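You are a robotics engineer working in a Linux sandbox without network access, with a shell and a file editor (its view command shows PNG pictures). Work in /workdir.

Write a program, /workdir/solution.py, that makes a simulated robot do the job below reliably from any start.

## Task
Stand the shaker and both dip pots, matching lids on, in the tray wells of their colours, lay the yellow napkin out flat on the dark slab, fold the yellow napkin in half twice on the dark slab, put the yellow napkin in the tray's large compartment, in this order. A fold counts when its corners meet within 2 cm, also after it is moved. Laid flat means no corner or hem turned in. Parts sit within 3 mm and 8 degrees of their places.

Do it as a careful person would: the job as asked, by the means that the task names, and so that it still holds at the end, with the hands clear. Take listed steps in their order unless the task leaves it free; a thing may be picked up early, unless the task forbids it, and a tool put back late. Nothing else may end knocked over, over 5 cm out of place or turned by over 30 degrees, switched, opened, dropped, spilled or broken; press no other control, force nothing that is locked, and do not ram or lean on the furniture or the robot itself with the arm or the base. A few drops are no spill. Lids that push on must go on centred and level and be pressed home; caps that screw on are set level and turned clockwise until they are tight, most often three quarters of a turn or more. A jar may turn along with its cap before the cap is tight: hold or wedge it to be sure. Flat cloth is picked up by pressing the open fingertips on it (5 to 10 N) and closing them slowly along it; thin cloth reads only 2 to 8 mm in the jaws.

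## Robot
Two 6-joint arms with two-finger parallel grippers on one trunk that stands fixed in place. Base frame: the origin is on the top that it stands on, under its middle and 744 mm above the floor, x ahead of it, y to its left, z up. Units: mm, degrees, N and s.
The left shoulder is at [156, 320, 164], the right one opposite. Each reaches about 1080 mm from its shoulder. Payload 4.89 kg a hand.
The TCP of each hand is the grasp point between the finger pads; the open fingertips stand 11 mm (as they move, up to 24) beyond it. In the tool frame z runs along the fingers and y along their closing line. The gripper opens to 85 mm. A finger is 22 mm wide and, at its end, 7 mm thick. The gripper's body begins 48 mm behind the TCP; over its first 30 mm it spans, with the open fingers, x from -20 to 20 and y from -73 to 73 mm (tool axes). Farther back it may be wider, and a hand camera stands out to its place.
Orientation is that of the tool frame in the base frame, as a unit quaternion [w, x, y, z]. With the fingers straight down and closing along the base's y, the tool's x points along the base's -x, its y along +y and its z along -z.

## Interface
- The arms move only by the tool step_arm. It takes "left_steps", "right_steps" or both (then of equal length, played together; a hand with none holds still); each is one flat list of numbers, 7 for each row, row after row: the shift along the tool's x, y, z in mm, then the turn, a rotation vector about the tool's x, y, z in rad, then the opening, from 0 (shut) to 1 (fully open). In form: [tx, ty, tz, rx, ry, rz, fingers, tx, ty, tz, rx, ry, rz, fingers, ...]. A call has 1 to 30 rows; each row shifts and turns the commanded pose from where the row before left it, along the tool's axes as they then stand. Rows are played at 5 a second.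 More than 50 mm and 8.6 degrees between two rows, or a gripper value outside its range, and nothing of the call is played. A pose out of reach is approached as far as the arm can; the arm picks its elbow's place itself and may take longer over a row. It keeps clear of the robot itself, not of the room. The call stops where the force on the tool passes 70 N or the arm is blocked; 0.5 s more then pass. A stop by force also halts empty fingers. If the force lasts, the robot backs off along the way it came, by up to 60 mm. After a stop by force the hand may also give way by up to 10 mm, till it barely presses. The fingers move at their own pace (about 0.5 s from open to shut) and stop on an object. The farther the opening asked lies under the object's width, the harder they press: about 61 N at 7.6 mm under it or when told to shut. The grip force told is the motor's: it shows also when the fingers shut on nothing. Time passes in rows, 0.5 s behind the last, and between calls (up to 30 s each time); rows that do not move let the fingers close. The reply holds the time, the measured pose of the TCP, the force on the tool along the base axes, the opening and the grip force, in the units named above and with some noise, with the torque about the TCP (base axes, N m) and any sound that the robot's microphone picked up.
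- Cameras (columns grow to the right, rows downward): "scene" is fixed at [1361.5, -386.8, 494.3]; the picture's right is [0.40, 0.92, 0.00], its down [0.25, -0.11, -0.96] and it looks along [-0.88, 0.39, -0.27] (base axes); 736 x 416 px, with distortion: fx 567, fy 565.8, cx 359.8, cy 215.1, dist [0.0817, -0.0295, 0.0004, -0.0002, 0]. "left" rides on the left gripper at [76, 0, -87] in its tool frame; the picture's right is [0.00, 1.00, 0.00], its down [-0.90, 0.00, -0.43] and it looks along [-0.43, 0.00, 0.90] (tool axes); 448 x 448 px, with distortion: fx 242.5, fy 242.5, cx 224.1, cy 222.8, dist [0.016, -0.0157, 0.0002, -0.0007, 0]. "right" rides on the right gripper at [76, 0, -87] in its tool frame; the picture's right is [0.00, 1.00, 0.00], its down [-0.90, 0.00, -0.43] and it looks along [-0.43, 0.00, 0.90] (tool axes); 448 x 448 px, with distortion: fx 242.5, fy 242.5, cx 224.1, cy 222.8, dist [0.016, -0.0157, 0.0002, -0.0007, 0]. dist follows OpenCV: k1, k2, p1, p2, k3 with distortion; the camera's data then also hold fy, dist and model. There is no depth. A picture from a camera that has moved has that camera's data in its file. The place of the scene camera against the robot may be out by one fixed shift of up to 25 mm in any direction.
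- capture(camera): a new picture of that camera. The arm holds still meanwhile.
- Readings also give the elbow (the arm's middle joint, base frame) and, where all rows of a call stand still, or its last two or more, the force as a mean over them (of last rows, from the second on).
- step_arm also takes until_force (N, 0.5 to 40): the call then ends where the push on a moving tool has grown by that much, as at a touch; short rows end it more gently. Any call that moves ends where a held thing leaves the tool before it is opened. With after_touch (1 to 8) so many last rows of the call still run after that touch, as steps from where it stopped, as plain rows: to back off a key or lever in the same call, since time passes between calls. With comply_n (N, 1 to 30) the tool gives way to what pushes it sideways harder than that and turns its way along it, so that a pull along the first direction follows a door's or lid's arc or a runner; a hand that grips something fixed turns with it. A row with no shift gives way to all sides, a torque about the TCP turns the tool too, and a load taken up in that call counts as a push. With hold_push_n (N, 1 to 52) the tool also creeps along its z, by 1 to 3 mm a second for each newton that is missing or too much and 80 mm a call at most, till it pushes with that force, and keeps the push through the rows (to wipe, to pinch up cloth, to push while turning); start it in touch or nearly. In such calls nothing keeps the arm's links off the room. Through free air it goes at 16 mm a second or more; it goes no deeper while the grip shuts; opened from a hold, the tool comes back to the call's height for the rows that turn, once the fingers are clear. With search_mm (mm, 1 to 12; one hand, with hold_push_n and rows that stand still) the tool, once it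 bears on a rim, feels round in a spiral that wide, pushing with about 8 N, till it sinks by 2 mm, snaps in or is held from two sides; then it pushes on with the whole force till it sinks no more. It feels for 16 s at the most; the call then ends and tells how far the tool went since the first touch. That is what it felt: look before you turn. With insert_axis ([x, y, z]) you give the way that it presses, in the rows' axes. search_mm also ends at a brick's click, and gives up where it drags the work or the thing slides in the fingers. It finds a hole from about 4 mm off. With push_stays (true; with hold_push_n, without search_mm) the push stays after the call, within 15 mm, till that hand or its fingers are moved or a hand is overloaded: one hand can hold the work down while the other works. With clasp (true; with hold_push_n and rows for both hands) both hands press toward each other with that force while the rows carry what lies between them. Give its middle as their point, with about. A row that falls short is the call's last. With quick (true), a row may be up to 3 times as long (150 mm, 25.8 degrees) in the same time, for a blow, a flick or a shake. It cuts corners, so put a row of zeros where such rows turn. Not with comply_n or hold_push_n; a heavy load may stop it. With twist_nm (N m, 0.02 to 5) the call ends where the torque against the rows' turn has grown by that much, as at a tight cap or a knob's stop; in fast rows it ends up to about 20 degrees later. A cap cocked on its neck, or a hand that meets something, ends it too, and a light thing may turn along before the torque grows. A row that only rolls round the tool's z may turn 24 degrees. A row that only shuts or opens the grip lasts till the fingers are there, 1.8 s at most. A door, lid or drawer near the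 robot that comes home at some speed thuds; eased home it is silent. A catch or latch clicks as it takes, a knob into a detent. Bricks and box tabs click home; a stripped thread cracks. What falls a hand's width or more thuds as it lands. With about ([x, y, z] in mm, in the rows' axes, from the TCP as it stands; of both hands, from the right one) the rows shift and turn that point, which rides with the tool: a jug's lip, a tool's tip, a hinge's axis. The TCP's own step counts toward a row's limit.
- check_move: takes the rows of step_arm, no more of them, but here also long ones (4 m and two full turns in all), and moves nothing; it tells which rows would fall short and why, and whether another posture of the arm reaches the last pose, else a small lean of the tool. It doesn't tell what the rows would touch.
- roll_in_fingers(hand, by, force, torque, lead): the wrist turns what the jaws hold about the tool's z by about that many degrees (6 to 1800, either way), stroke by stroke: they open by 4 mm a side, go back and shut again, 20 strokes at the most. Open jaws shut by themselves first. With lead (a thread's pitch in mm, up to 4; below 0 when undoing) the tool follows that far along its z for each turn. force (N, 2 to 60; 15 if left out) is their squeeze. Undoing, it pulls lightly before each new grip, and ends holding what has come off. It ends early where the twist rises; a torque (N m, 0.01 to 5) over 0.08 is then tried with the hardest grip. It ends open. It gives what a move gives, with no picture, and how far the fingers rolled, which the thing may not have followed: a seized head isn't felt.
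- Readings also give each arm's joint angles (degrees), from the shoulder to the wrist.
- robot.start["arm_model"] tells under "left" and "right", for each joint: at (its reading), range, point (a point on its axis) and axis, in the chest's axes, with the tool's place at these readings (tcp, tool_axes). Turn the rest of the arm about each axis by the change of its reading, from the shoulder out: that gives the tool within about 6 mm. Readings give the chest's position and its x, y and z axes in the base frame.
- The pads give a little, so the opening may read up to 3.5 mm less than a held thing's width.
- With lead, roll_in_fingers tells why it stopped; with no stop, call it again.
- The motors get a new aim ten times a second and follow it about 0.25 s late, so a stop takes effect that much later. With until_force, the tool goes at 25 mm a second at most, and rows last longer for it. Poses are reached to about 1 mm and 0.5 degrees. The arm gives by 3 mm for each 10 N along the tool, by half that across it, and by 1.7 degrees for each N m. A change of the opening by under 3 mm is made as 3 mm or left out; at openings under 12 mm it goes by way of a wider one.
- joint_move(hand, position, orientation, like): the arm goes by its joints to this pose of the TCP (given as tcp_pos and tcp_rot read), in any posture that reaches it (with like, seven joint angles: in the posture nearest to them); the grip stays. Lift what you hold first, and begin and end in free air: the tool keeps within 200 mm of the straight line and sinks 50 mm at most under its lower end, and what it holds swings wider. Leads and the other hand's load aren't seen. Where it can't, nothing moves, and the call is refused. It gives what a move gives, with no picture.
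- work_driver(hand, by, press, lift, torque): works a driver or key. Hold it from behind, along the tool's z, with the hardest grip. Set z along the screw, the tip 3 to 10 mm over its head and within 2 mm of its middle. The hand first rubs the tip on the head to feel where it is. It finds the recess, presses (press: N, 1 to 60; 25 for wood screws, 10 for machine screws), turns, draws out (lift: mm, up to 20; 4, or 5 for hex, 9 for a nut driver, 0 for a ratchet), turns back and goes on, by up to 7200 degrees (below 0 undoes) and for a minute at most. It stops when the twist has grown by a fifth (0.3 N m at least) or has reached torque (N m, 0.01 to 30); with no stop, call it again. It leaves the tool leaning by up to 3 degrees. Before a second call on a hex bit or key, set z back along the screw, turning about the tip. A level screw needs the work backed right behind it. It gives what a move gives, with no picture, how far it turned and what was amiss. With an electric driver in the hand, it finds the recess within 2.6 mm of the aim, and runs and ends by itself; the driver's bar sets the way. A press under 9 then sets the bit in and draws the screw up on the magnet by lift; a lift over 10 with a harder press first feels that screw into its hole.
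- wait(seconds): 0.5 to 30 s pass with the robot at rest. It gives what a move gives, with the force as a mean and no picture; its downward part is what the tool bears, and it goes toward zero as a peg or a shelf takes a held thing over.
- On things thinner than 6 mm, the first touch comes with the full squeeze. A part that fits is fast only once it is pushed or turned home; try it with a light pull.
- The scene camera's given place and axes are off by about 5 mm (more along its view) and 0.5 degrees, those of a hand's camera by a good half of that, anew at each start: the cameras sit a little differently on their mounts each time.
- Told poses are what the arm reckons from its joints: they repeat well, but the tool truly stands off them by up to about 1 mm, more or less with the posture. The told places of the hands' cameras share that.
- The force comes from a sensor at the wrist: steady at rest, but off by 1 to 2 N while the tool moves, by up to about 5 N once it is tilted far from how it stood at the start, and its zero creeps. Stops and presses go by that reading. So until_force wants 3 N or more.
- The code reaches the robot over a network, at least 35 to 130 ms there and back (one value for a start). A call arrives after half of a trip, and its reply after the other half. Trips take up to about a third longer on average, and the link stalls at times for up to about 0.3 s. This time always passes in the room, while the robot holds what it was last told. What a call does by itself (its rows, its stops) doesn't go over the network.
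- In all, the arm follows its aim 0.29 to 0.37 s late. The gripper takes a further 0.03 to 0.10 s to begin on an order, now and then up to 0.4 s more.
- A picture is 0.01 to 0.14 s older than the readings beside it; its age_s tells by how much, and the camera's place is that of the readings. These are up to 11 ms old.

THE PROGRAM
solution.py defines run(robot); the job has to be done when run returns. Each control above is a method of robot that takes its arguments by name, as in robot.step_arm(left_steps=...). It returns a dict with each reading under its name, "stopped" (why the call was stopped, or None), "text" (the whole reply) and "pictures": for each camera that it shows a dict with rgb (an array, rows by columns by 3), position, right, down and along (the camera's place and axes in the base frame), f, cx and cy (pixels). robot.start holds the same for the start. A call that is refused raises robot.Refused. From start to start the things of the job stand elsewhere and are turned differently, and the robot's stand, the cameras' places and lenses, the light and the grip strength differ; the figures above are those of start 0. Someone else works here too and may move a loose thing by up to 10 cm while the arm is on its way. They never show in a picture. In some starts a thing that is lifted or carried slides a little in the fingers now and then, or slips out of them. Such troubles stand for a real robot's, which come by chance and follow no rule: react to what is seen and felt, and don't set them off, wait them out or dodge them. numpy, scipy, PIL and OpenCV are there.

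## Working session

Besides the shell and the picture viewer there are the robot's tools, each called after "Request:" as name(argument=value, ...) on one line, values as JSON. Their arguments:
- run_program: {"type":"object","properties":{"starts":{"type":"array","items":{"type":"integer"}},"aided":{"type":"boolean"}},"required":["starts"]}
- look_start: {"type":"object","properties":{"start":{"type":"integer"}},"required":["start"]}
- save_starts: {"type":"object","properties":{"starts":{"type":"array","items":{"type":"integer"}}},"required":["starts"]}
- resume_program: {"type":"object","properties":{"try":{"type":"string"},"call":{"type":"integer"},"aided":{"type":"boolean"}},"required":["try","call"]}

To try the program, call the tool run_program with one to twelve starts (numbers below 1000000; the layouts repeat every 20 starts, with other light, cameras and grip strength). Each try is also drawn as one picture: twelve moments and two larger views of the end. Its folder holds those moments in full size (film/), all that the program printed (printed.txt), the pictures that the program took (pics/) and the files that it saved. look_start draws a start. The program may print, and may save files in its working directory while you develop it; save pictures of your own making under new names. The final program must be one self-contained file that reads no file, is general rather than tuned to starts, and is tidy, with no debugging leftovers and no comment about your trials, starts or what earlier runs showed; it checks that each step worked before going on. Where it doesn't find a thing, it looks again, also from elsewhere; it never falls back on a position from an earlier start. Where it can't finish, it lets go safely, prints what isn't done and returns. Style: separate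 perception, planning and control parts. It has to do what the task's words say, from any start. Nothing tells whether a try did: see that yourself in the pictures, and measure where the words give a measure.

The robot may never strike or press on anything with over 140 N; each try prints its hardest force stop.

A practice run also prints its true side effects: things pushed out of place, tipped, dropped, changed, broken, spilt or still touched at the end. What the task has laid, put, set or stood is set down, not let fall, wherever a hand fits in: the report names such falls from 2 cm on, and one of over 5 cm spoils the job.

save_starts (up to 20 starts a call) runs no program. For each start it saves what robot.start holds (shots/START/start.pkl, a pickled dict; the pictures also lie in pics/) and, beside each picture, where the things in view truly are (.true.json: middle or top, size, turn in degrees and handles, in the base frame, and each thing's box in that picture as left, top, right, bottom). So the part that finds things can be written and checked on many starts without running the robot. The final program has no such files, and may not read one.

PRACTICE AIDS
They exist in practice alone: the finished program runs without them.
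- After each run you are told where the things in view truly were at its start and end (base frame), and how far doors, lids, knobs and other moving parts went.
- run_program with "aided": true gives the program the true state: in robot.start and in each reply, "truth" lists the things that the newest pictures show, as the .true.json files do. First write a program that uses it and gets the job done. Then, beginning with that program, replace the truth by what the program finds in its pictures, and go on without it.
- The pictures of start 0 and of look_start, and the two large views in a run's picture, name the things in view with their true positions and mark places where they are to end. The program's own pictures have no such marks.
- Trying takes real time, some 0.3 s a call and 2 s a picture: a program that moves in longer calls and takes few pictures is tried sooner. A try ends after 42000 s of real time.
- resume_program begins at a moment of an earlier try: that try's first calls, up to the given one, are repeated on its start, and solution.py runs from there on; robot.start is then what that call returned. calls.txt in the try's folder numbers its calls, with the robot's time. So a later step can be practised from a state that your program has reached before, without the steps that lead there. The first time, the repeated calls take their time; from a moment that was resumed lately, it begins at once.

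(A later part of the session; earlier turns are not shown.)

View /tmp/m.png

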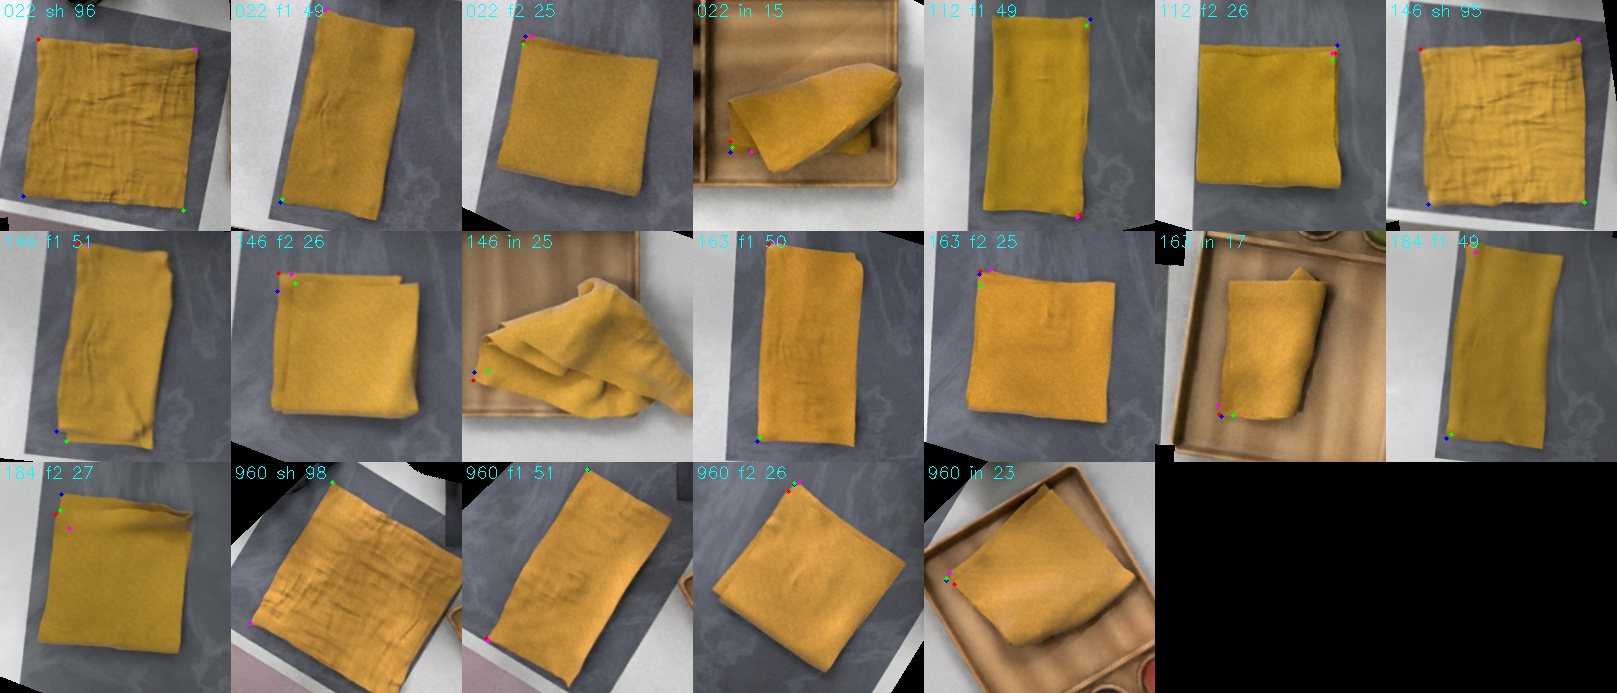

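```bash
cd /workdir && ls && wc -l src/* dev/*.py | tail -60
```

```text
__pycache__
dev
pics
runs
shots
solution.py
src
start0
     8 dev/e11.py
     7 dev/e12.py
     6 dev/e13.py
    19 dev/e2.py
    20 dev/e20.py
     9 dev/e21.py
    17 dev/e22.py
    13 dev/e3.py
    21 dev/e30.py
    43 dev/e31.py
    31 dev/e32.py
    21 dev/e33.py
    24 dev/e34.py
     7 dev/e35.py
     7 dev/e36.py
     7 dev/e37.py
    14 dev/e38.py
     6 dev/e39.py
    32 dev/e4.py
     5 dev/e40.py
    26 dev/e5.py
    14 dev/e6.py
    18 dev/e7.py
    13 dev/e_mock.py
     4 dev/ed.py
    52 dev/harness.py
    11 dev/hg.py
    32 dev/kin.py
     9 dev/lay.py
    47 dev/mock.py
    16 dev/mont.py
    17 dev/naps.py
     8 dev/naps2.py
    14 dev/outl.py
    10 dev/pole.py
     8 dev/st_meas.py
     9 dev/summ.py
    16 dev/t_cal.py
    22 dev/t_drape.py
     9 dev/t_edge.py
    10 dev/t_flat.py
    14 dev/t_map.py
    24 dev/t_meas.py
    19 dev/t_meas2.py
    11 dev/t_mid.py
    29 dev/t_nap.py
    17 dev/t_plan.py
    22 dev/t_things.py
    13 dev/t_tray.py
    10 dev/t_turn.py
    24 dev/t_why.py
    11 dev/t_x.py
    13 dev/undef.py
    48 dev/w.py
     8 dev/wr.py
    14 dev/wrists.py
    73 dev/x.py
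    52 dev/y.py
    75 dev/z.py
  3535 total
```

```bash
cd /workdir && cat src/45_drape.py
```

```text
# ======================================================================================
# Planning: cloth
# ======================================================================================

# Two hands stand `half` to either side of the middle; 0 means one hand. The fingers close along the forward
# heading, `yaw`. The middle is where they meet; open, they stand `ahead` of it. `hang` is the length of cloth
# that hangs under them once it is lifted. A hand with a forward `lean` scoops the cloth up at the table's edge;
# one without comes down on it from above.
Grasp = namedtuple("Grasp", "middle yaw half opening hang ahead lean", defaults=(0, 0))
Lay = namedtuple("Lay", "end yaw centre cost")  # where the grasp's middle and the cloth's end up; 0 is the best cost
# The cloth as a rectangle. `yaw` points to the side that is to be scooped up next; the last crease lies on that
# side's left (1) or right (-1), or there is none (0).
Sheet = namedtuple("Sheet", "centre yaw length width crease")
Hold = namedtuple("Hold", "side turn tilt")  # one hand's side (1 is left), and its orientation against the heading


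class Move(namedtuple("Move", "grasp lay leans holds worth", defaults=(None, -np.inf))):
    """One move of the cloth. Its stances are rows of x, y, z, yaw, half, forward lean and opening (0 while holding)."""

    LEANS = ((0, 35), (0, 20), (0, 0))  # the choice of forward leans at the two ends of the laying, the best first
    RELEASE, AWAY = 30, (22, 26)  # the opening that lets go, and the step forward and up that follows
    PACE = 12

    def over_grasp(self, ahead, up, opening=0.0, lean=0.0, spread=0.0):
        middle, yaw, half = self.grasp[:3]
        return [*middle + at_height(ahead * heading(yaw), up), yaw, half and half + spread, lean, opening]

    def over_end(self, ahead, up, opening=0.0, lean=0.0):
        yaw = self.grasp.yaw + wrap(self.lay.yaw - self.grasp.yaw)
        return [*self.lay.end + at_height(ahead * heading(yaw), up), yaw, max(self.grasp.half - 1.5, 0), lean, opening]

    def beyond_brink(self, out, up, opening):
        """The stance with the lower fingertip so far out from the table's edge."""
        lean = self.grasp.lean
        return self.over_grasp(np.sign(lean) * (out - opening / 2 * heading(lean)[0]), up, opening, lean)

    def reaching(self):
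        _, _, _, opening, _, ahead, lean = self.grasp
        hover = self.over_grasp(ahead + lean / 2, TRAVEL_HEIGHT + 20, opening, spread=15)
        if lean:
            under = 17 - opening * abs(heading(lean)[1])
            return [hover, *(self.beyond_brink(*place, opening) for place in ((50, 30), (45, under), (8, under)))]
        return [hover, self.over_grasp(ahead, 45, opening), self.over_grasp(ahead, 5, opening)]

    def taking(self):
        if self.grasp.lean:
            return [self.beyond_brink(8, 2, self.grasp.opening), self.beyond_brink(2, 4, 9)]
        return [self.over_grasp(0, 5, spread=-1.5), self.over_grasp(0, 25, spread=-1.5)]

    def leaving(self):
        (ahead, up), lean = self.AWAY, self.leans[1]
        return [self.over_end(0, 8, self.RELEASE, lean), self.over_end(ahead, 8 + up, self.RELEASE, lean)]

    def patting(self):
        """The way down onto a scooped hem, which the fingers have bent up."""
        return [self.over_end(12, up, 10) for up in (35, 6)] if self.grasp.lean else []

    def rising(self):
        return [self.over_end(20, TRAVEL_HEIGHT + 20, self.RELEASE)]

    def stances(self):
        begin, end, way = self.phases()
        return np.array([*begin, *way[1:-1], *end])

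    def phases(self):
        """The stances of the move's beginning, of its end, and of the way from one to the other."""
        yield [*self.reaching(), *self.taking()]
        yield [*self.laying(), *self.leaving(), *self.patting(), *self.rising()]
        yield [self.taking()[-1], *self.carrying(), self.laying()[0]]

    def cloth_room(self, site):
        return np.inf

    @staticmethod
    def poses(stances, hold):
        """A hand's poses at stances, whose heights are those of the lowest corner of a fingertip."""
        stances = np.asarray(stances)
        rots = Rotation.from_euler("ZY", stances[:, [3, 5]], degrees=True).as_matrix() @ tool_rot(hold.turn, hold.tilt)
        aside = hold.side * stances[:, 4] - 8 * np.sign(hold.turn * hold.tilt)
        raised = 11 * abs(rots[:, 2, 0]) + (7 + stances[:, 6] / 2) * abs(rots[:, 2, 1])
        tips = stances[:, :3] + np.c_[(aside * heading(stances[:, 3] + 90)).T, raised]
        return Pose(tips - tip_reach(stances[:, 6:]) * rots[..., 2], rots)

    def stations(self, stances):
        """Stances as stations for `Arms.glide`."""
        ways = [map(Pose, *self.poses(stances, hold)) for hold in self.holds.values()]
        return [{hand: (pose, stance[6]) if stance[6] else pose for hand, pose in zip(self.holds, poses)}
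                for stance, *poses in zip(stances, *ways)]


class Drape(Move):
    """The cloth is lifted till it hangs, and laid down again in a forward sweep.

    It is lifted by LIFT before it travels, and arrives with its end CRUISE above the table. That end brushes the
    table for the length BRUSH while the hands sink by DIP, and is drawn on by DRAG while the rest is laid.
    """

    LIFT, CRUISE, BRUSH, DIP, DRAG = 180, 40, 110, 24, 25

    def carrying(self):
        hang, inward = self.grasp.hang, -np.sign(self.grasp.ahead + self.grasp.lean)
        lifted = self.over_grasp(inward * min(self.LIFT, hang) / 2, self.LIFT, spread=-1.5)
        return np.linspace(lifted, np.add(self.laying()[0], [0, 0, self.CRUISE - 20, 0, 0, 0, 0]), 9)

    def laying(self):
        hang, (early, late) = self.grasp.hang, self.leans
        run = hang - self.DIP + self.DRAG + self.BRUSH
        return [self.over_end(-run - 10, hang + 20, lean=early), self.over_end(-run, hang + 2, lean=early),
                *np.linspace(self.over_end(self.BRUSH - run, hang - self.DIP, lean=early), self.over_end(-25, 23, lean=late), 3),
                self.over_end(0, 8, lean=late)]

    def cloth_room(self, site):
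        """The room that the hanging cloth leaves to things on its way."""
        things = joined(TRUNK, site.obstacles(), None if isinstance(self, Stow) else site.tray_rims())
        stances = np.array([*self.carrying()[2:], *self.laying()])
        width = max(self.grasp.half + 22, 85) * np.c_[heading(stances[:, 3] + 90).T, np.zeros(len(stances))]
        drop = np.minimum(stances[:, 2:3] - self.lay.end[2], self.grasp.hang) * UP
        strips = [(stances[:, :3] + t * width, stances[:, :3] + t * width - drop, 6) for t in np.linspace(-1, 1, 9)]
        return gap(capsules(strips), things).min()


class Spread(Drape):
    LIFT, CRUISE, BRUSH, DIP, DRAG = 80, 60, 60, 30, 0
    LEANS, AWAY, PACE = ((0, -25), (0, 0), (20, 0), (-20, -20)), (30, 2), 20


class Flatten(Spread):
    LEANS, AWAY = ((0, 30), (0, 15), (0, 0), (-20, -10)), (36, 8)


class Stow(Drape):
    LIFT, CRUISE, BRUSH, DIP, DRAG = 230, 100, 50, 24, 10
    LEANS, AWAY = ((0, 35), (0, 20), (20, 20), (0, 0)), (30, 22)


class Turnover(Move):
    """One end of the cloth is turned over onto the other, like a page."""

    LEANS, AWAY = ((0, 40), (0, 25), (0, 10), (-20, -10)), (36, 8)
    RISE, ROUNDNESS = 0.82, 1.45  # the arc's height, as a share of the page's length; 1 is a triangle and 2 an ellipse

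    def carrying(self):
        angles = np.linspace(0, 180, 13)[1:-1]
        back, up = heading(angles) / np.linalg.norm(heading(angles), self.ROUNDNESS, axis=0)
        start, end = np.array([self.over_grasp(0, 8), self.over_end(0, 8)])
        arc = (start + end + back[:, None] * (start - end)) / 2
        arc[:, 2] += self.RISE * self.grasp.hang * up
        arc[:, 5] = np.interp(angles, (0, 60, 120, 180), (self.grasp.lean, self.leans[0], *self.leans))
        return arc

    def laying(self):
        return [self.over_end(0, 8, lean=self.leans[1])]


class Slide(Move):
    """The fingertips rest on the cloth and draw it over the table."""

    LEANS, PACE = ((0, 0),), 6

    def taking(self):
        return self.reaching()[-1:]

    def carrying(self):
        start, end = np.array(self.taking() + self.laying())
        swing, way = end[3] - start[3], np.linspace(start, end, 7)
        for stance, share in zip(way, np.linspace(0, 1, 7)):
            chord = share * np.sinc(share * swing / 360) / np.sinc(swing / 360) * (end - start)[:3]
            stance[:3] = start[:3] + turn(UP, (share - 1) * swing / 2) @ chord
        return way

    def laying(self):
        return [self.over_end(0, 5, self.grasp.opening)]

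    def leaving(self):
        return []

    def rising(self):
        return [self.over_end(0, up, self.grasp.opening) for up in (15, 45, TRAVEL_HEIGHT + 20)]


class ClothPlanner:
    """Chooses where the napkin is gripped and laid, and with which hands in which postures."""

    ENOUGH = 16.0
    HEM_DEPTH, RIDGE_OPENING, RIDGE_INSET = 36.5, 38.0, 14.0
    OVERHANG, SCOOP_LEANS = 28.0, (55, 40, 30)
    HEM_INSET, END_INSETS, CORNER_INSET = 22.0, (16, 24), 35.0

    def __init__(self, planner):
        self.planner, self.site = planner, planner.site

    def spreading(self, napkin, side):
        """The move that pinches the napkin up along a stretch of hem that ends in a corner.

        It is laid down so that the other hem from that corner faces the table's front edge.
        """
        edges = [edge for edge in napkin.edges(50) if 0.4 * side < span(edge.start, edge.end) < 1.08 * side and edge.square.any()]
        for edge in sorted(edges, key=lambda edge: -span(edge.start, edge.end) - 200 * edge.square.sum()):
            along = unit(edge.end - edge.start)
            insets = [np.interp(span(edge.start, edge.end), (200, 280), (32 if square else 13, 48)) for square in edge.square]
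            ends = edge.start + insets[0] * along, edge.end - insets[1] * along
            grasp = self._edge_grasp(np.mean(ends, axis=0), bearing(along) - 90, span(*ends) / 2, self.HEM_DEPTH, side)
            ways = {way + off: 0.25 * abs(off) for way in np.array([90, -90])[edge.square] for off in range(-40, 41, 10)}
            spread = self._choose(Spread, [grasp], self._lays(side, side / 2, side / 2 - self.HEM_DEPTH, ways, self._near(45)))
            if spread:
                return spread
        return None

    def flattening(self, sheet):
        """The move that scoops the napkin up by both corners of a hem and lays it out on the slab."""
        middle, side = self._on_brink(sheet.centre, sheet.yaw), sheet.length
        grasps = [grasp for face in (1, -1) for grasp in self._scoops(middle, face, sheet.width / 2 - self.HEM_INSET, side - self.OVERHANG)]
        ways = {way + off: 0.3 * abs(off) + 0.05 * abs(way - 180) for way in (0, 90, 180, 270) for off in (0, 5, -5)}
        return self._choose(Flatten, grasps, self._lays(side, side, side / 2 - self.OVERHANG, ways, self._near(12)))

    def halving(self, napkin):
        """The move that pinches the napkin up along a middle line, so that its halves hang together.

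        It is laid down with one end toward the table's front edge, where the hands can make the next fold.
        """
        grasps, places = [], {}
        for way in range(0, 360, 90):
            centre, yaw, length, width = napkin.box(self.site.slab.yaw + way)
            grasps.append(Grasp(self.site.ground(centre), yaw, width / 2 - self.RIDGE_INSET, self.RIDGE_OPENING, length / 2 - 21))
        for left in range(-108, 109, 36):
            following = self.quartering(self._at_brink(Sheet(centre, yaw, width, length / 2, 1), left))
            places.update({(ahead, left): 0.1 * ahead - (following.worth / 2 if following else -10) for ahead in (12, 36)})
        return self._choose(Drape, grasps, self._lays(length / 2, width, length / 4 - 21, {90: 0, -90: 0}, places))

    def quartering(self, sheet):
        """The move that turns the halved napkin's outer end over onto the other."""
        (open_inset, crease_inset), axes = self.END_INSETS, turn(UP, sheet.yaw)
        hinge = self.site.ground(sheet.centre) + axes @ [0, sheet.crease * (open_inset - crease_inset) / 2, 0]
        middle = self._on_brink(hinge, sheet.yaw)
        grasps = self._scoops(middle, -1, (sheet.width - open_inset - crease_inset) / 2, span(middle, hinge))
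        lay = Lay(2 * hinge - middle + 7 * axes[:, 0], 2 * sheet.yaw - grasps[0].yaw, hinge - sheet.length / 4 * axes[:, 0], 0)
        return self._choose(Turnover, grasps, [lay])

    def stowing(self, sheet):
        """The move that takes the folded napkin next to its loose corners and lays it in the tray."""
        (centre, yaw, _), hang = self.site.tray.compartment, sheet.length - self.OVERHANG
        aside = sheet.crease * (self.CORNER_INSET - sheet.width / 2)
        middle = self._on_brink(sheet.centre + aside * heading(sheet.yaw + 90), sheet.yaw)
        return self._choose_among(Stow, [
            (grasp, Lay(centre + turn(UP, way) @ [hang - sheet.length / 2, face * aside, 0], way, centre, 0))
            for face in (1, -1) for grasp in self._scoops(middle, face, 0, hang) for way in yaw + np.arange(0, 360, 90)])

    def by_the_brink(self, sheet, step):
        """The move of a step that begins at the table's edge, or else the slide that takes the sheet there."""
        return self.sticks_out(sheet) and step(sheet) or self.sliding(sheet, step)

    def sticks_out(self, sheet):
        """Whether a sheet's side sticks out over the table's front edge as far as a scoop needs."""
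        slab = self.site.slab
        ends = sheet.centre + sheet.length / 2 * heading(sheet.yaw) + np.outer((-0.4, 0.4), sheet.width * heading(sheet.yaw + 90))
        return abs((ends - slab.centre[:2]) @ heading(slab.yaw) - self.site.brink - self.OVERHANG + 2).max() < 9

    def sliding(self, sheet, then):
        """The move that slides a sheet till its side sticks out. `then` plans the move that is to follow."""
        slab, grasp, lays = self.site.slab, self._press(sheet), []
        swing = wrap(slab.yaw - sheet.yaw)
        offset = turn(UP, swing) @ at_height(grasp.middle[:2] - sheet.centre, 0)
        drawn = (grasp.middle - offset - slab.centre) @ slab.axes()[:, 1] + 0.9 * sheet.crease * abs(swing)
        for aside in (-140, -100, -75, -50, -25, 0, 25, 50, 75, 100, 140):
            goal = self._at_brink(sheet, drawn + aside)
            following = abs(drawn + aside) + sheet.width / 2 < slab.half and then(goal)
            if following:
                centre, pushed = at_height(goal.centre, self.site.level), max(-sheet.crease * aside, 0)
                lays.append(Lay(centre + offset, grasp.yaw + swing, centre, 0.15 * abs(aside) + 0.3 * pushed - following.worth))
        return self._choose(Slide, [grasp], lays)

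    def _press(self, sheet):
        """Where fingertips rest to slide a sheet: behind its hem, or on its crease, where the layers can't shift."""
        def place(back, left):
            return self.site.ground(sheet.centre + (sheet.length / 2 - back) * heading(sheet.yaw) + left * heading(sheet.yaw + 90))

        back, crease = self.OVERHANG + 22, sheet.crease * (sheet.width / 2 - 12)
        if not sheet.crease:
            return Grasp(place(back, 0), sheet.yaw, sheet.width / 2 - 30, 10, 0)
        if sheet.length > 1.5 * sheet.width:
            return Grasp(place(sheet.length / 2, crease), sheet.yaw + 90 * sheet.crease, sheet.length / 2 - back, 10, 0)
        return Grasp(place(back + 26, crease), sheet.yaw, 0, 64, 0)

    def _at_brink(self, sheet, left):
        """A sheet as it lies with its side sticking out, so far to the left of the slab's middle."""
        slab = self.site.slab
        centre = slab.centre + slab.axes() @ [self.site.brink + self.OVERHANG - sheet.length / 2, left, 0]
        return sheet._replace(centre=centre[:2], yaw=slab.yaw)

    def _scoops(self, middle, face, half, hang):
        """Grasps at the table's front edge, heading outward (face 1) or inward (-1)."""
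        return [Grasp(middle, self.site.slab.yaw + 90 - 90 * face, half, FULL_OPENING, hang, lean=face * lean) for lean in self.SCOOP_LEANS]

    def _on_brink(self, place, yaw):
        """Where the line from a place along a heading crosses the table's front edge."""
        slab = self.site.slab
        way = (self.site.brink - (place[:2] - slab.centre[:2]) @ heading(slab.yaw)) / heading(yaw - slab.yaw)[0]
        return at_height(place[:2] + way * heading(yaw), self.site.level)

    def _edge_grasp(self, place, yaw, half, depth, length):
        """One finger pins the cloth at a depth from its edge, and the other pushes the edge up to it."""
        opening = depth + 8
        return Grasp(self.site.ground(place - depth * heading(yaw)), yaw, half, opening, length - depth, ahead=opening / 2)

    @staticmethod
    def _near(best):
        """Places round one that lies so far ahead of the slab's middle, with their costs."""
        return {(best + ahead, left): 0.12 * np.hypot(ahead, left) for ahead in (0, 12, 24) for left in (0, 28, -28, 40, -40)}

    def _lays(self, depth, width, lead, ways, places):
        """Lays that leave a cloth of this size on the slab, its middle `lead` behind the hands.

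        `ways` and `places` hold headings and places in the slab's frame, with their costs.
        """
        slab, lays = self.site.slab, []
        corners = np.array(list(itertools.product((-depth / 2, depth / 2), (-width / 2, width / 2), [0])))
        for way, place in itertools.product(ways, places):
            centre, axes = slab.centre + slab.axes() @ at_height(place, 0), turn(UP, slab.yaw + way)
            if slab.beyond(centre + corners @ axes.T).max() < -4:
                lays.append(Lay(centre + lead * axes[:, 0], slab.yaw + way, centre, ways[way] + places[place]))
        return lays

    def _choose(self, kind, grasps, lays):
        return self._choose_among(kind, itertools.product(grasps, lays))

    def _choose_among(self, kind, options):
        """The best move of a kind with one of some (grasp, lay) pairs; None if there is none."""
        moves = [(lay.cost + 0.04 * abs(wrap(lay.yaw - grasp.yaw)) + 6 * rank - 0.6 * abs(grasp.lean), kind(grasp, lay, leans))
                 for (grasp, lay), (rank, leans) in itertools.product(options, enumerate(kind.LEANS))]
        best, most = None, -np.inf
        for cost, move in sorted(moves, key=lambda option: option[0]):
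            if most > self.ENOUGH - cost - 6:
                break
            for hands in (HANDS, HANDS[::-1]) if move.grasp.half else zip(HANDS):
                worths = np.inf
                for phase in move.phases():
                    worths = np.minimum(worths, self._worths(hands, tuple(map(tuple, np.round(phase, 1)))) - cost)
                    if worths.max() <= most:
                        break
                if worths.max() > most and move.cloth_room(self.site) > 0:
                    choice, most = np.unravel_index(worths.argmax(), worths.shape), worths.max()
                    best = move._replace(holds={hand: self._holds(hands, hand)[index] for hand, index in zip(hands, choice)}, worth=most)
        return best

    @staticmethod
    def _holds(hands, hand):
        """The holds that one of some hands, listed from left to right, can choose from."""
        return [Hold(len(hands) - 1 - 2 * hands.index(hand), *way) for way in itertools.product((90, -90), (0, 15, -15, 30, -30))]

    @functools.lru_cache(maxsize=9999)
    def _worths(self, hands, stances):
        """How well hands get through stances, with an axis for each hand's holds; minus infinity where they don't."""
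        openings, rooms, links, costs = np.array(stances)[:, 6], [], [], []
        for hand in hands:
            holds = self._holds(hands, hand)
            postures = arm_joints(hand, stack([Move.poses(stances, hold) for hold in holds]))
            room = self.planner.room(hand, postures, openings, things=joined(self.site.obstacles(), self.site.tray_rims())).min(-1)
            room[(abs(np.diff(postures, axis=1)) > 100).any((1, 2))] = 0
            if len(hands) == 1 and room.max() > 1:
                room[room > 1] = np.minimum(room[room > 1], self.planner.room_from_resting(hand, postures[room > 1]))
            rooms.append(room)
            links.append([arm_shape(hand, row, openings)[1] if free > 1 else None for row, free in zip(postures, room)])
            costs.append([(hold.tilt / 10) ** 2 for hold in holds])
        room = functools.reduce(np.minimum.outer, rooms)
        for a, b in np.argwhere(room > 1) if len(hands) == 2 else ():
            room[a, b] = min(room[a, b], mutual_room(links[0][a], links[1][b]).min(), stand_room(links[1][b], links[0][a]).min())
        return np.where(room > 1, np.minimum(room, self.ENOUGH), -np.inf) - functools.reduce(np.add.outer, np.array(costs))
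```

```bash
cd /workdir && cat src/52_draping.py src/70_folding.py
```

```text
class Draping:
    """Plays the moves of the cloth."""

    LIGHT_PRESS, PRESSES = 4.5, (6.0, 8.0, 10.0)
    FIRM = (Drape,)
    GENTLE_OPENING, LEAST_WIDTH, LEAST_SQUEEZE = 2.0, 1.0, 4.0

    def __init__(self, arms):
        self.arms = arms

    def run(self, move):
        """Plays a whole move. Returns whether the fingers got hold of the cloth."""
        arms, reach = self.arms, move.stations(move.reaching())
        hover, *later = move.stations(move.stances())
        arms.travel({hand: pose for hand, (pose, _) in hover.items()}, later)
        arms.move(*reach, step=25)
        held = (self.slide if isinstance(move, Slide) else self.carry)(move)
        if held:
            self.leave(move)
        else:
            arms.move(*reach[::-1], step=20)
        arms.grip({hand: FULL_OPENING for hand in move.holds})
        return held

    def carry(self, move):
        """Takes the cloth up, lets it come to rest and lays it on its place."""
        if not (self.scoop if move.grasp.lean else self.take)(move):
            return False
        way, laying = move.stations(move.carrying()), move.stations(move.laying())
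        if isinstance(move, Drape):
            self.follow(way, 30)
            way = laying[:1] * 4
        self.follow(way + laying, move.PACE)
        return True

    def slide(self, move):
        arms, way = self.arms, move.stations(move.carrying())
        arms.press(move.holds, self.LIGHT_PRESS)
        rises = {hand: (arms.aim[hand].pos[2] - pose.pos[2]) * UP for hand, (pose, _) in way[0].items()}
        self.check(arms.glide(*[{hand: shifted(station[hand][0], rises[hand]) for hand in rises} for station in way], step=move.PACE))
        return True

    def leave(self, move):
        """Lets go of the cloth, pats it down where it was held and lifts the hands."""
        arms = self.arms
        if move.leaving():
            opened, aside = move.stations(move.leaving())
            arms.glide(opened, opened, opened)
            arms.move(aside, step=10)
        if move.patting():
            self.pat(move)
        arms.move(*move.stations(move.rising()), step=25, gradual=True)

    def pat(self, move):
        self.check(self.arms.glide(*move.stations(move.patting()), step=6, gradual=True))
        self.arms.press(move.holds, self.LIGHT_PRESS)

    def scoop(self, move):
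        """Closes the fingers round the cloth that sticks out over the table's edge. Returns whether all hold."""
        self.arms.move(*move.stations(move.taking()), step=5, gradual=True)
        self.arms.grip({hand: 0 for hand in move.holds})
        return not self.empty(move)

    def empty(self, move):
        return [hand for hand in move.holds if self.arms.width(hand) < self.LEAST_WIDTH]

    def take(self, drape):
        """Pinches the cloth and raises it a little; a hand that comes up empty tries again. Returns whether all hold."""
        arms, empty = self.arms, list(drape.holds)
        *_, ready, low, raised = drape.stations(drape.reaching() + drape.taking())
        for press in self.PRESSES:
            self.pinch(drape.grasp, empty, press)
            if type(drape) in self.FIRM:
                arms.grip({hand: 0 for hand in empty})
            self.follow([raised], 12)
            empty = self.empty(drape)
            if not empty:
                return True
            arms.grip({hand: drape.grasp.opening for hand in empty})
            arms.glide({**low, **{hand: ready[hand] for hand in empty}}, step=10)
        arms.grip({hand: drape.grasp.opening for hand in drape.holds})
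        return False

    def pinch(self, grasp, hands, press):
        """Presses the open fingertips on the cloth and closes them slowly along it, no harder than it takes."""
        arms = self.arms
        arms.press(hands, press)
        self.close(grasp, hands, self.GENTLE_OPENING)
        arms.glide({hand: shifted(arms.aim[hand], (2 + arms.GIVE * press) * UP) for hand in hands})
        self.secure(hands)

    def close(self, grasp, hands, goal):
        """Closes the fingers step by step, with their tips on one level."""
        arms, start = self.arms, self.arms.opening[hands[0]]

        def closing(aim, opening):
            slide = at_height(grasp.ahead * (opening - start) / grasp.opening * heading(grasp.yaw), 0.7 * (opening < 9))
            return shifted(aim, slide - (tip_reach(opening) - tip_reach(start)) * aim.rot[:, 2]), opening

        openings = np.linspace(start, goal, int((start - goal) / 7) + 2)[1:]
        self.check(arms.play({hand: [closing(arms.aim[hand], opening) for opening in openings] for hand in hands}))

    def secure(self, hands):
        """Shuts those hands fully that don't feel the cloth."""
        loose = {hand: 0 for hand in hands if self.arms.squeeze(hand) < self.LEAST_SQUEEZE}
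        if loose:
            self.arms.grip(loose)

    def follow(self, stations, step):
        """Goes through stations, and goes on if a hand loses the cloth, so that the other still lays it down."""
        for _ in range(3):
            if not self.check(self.arms.glide(*stations, step=step)):
                break
            distances = [sum(np.linalg.norm(pose.pos - self.arms.aim[hand].pos) for hand, pose in station.items())
                         for station in stations]
            stations = stations[np.argmin(distances):]
        self.secure(stations[-1])

    @staticmethod
    def check(stopped):
        """Returns whether a call ended because cloth slipped out; any other stop is trouble."""
        if stopped and "left the tool" not in stopped:
            raise Trouble("a move with the napkin " + stopped)
        return bool(stopped)


# ======================================================================================
# The job: the napkin
# ======================================================================================

class Folding:
    """Lays the napkin out flat, folds it twice and puts it into the tray."""

    CRUMPLED, FLAT, HALVED, QUARTERED, STOWED = range(5)
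    STEPS = ("laid out flat", "folded once", "folded twice", "in the tray")
    MOVES, WAYS = 12, 5

    def __init__(self, eyes):
        self.eyes, self.arms, self.site = eyes, eyes.arms, eyes.site
        self.draping = Draping(eyes.arms)
        self.stage = self.CRUMPLED
        self.side = 1.54 * self.site.slab.half
        self.place, self.reach = self.site.slab.centre, 225
        self.lead = self.front = 0.0
        self.crease = 1

    def run(self):
        """Returns the steps that are not done."""
        for moves_left in range(self.MOVES, -1, -1):
            try:
                napkin = self.look()
                self.stage = self.judge(napkin)
                if self.stage == self.STOWED or not moves_left:
                    break
                self.advance(napkin)
            except Trouble as trouble:
                print("napkin: %s" % trouble)
                self.arms.let_go()
        return self.STEPS[self.stage:]

    def look(self):
        return self.eyes.see_napkin(self.place, self.reach)

    def judge(self, napkin):
        _, _, *sides = napkin.box(0)
        short, long = np.sort(sides) / self.side
        if napkin.is_flat():
            self.side = max(sides)
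            return self.FLAT
        if self.stage >= self.FLAT and long > 0.92 and 0.45 < short < 0.56 and napkin.area > 0.86 * np.prod(sides):
            return self.HALVED
        if self.stage >= self.HALVED and long < 0.62:
            return self.STOWED if self.site.tray.compartment.beyond(napkin.centre) < 0 else self.QUARTERED
        return self.CRUMPLED

    def plan(self, napkin):
        planner = ClothPlanner(self.eyes.planner)
        if self.stage == self.FLAT:
            return planner.halving(napkin)
        if self.stage > self.FLAT:
            step = planner.quartering if self.stage == self.HALVED else planner.stowing
            return planner.by_the_brink(Sheet(*napkin.box(self.front), self.crease), step)
        hem = napkin.hem(self.site.slab.yaw, self.side)
        return hem and planner.by_the_brink(Sheet(*hem, 0), planner.flattening) or planner.spreading(napkin, self.side)

    def note(self, move):
        """Keeps track of where the napkin lies after a move, and which way round."""
        self.lead, self.place, self.front = move.lay.yaw, move.lay.centre, self.site.slab.yaw
        if isinstance(move, Turnover):
            self.front, self.reach = self.front - 90 * self.crease, 140
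        elif self.stage < self.HALVED:
            self.crease, self.reach = np.sign(wrap(self.lead - self.front)), (225, 200)[self.stage]

    def advance(self, napkin):
        """Makes the next move, by the first way that the arms can go."""
        for _ in range(self.WAYS):
            drape = self.plan(napkin)
            if drape is None:
                break
            try:
                if self.draping.run(drape):
                    self.note(drape)
                return
            except NoWay:
                continue
        raise Trouble("the arms don't reach it")
```

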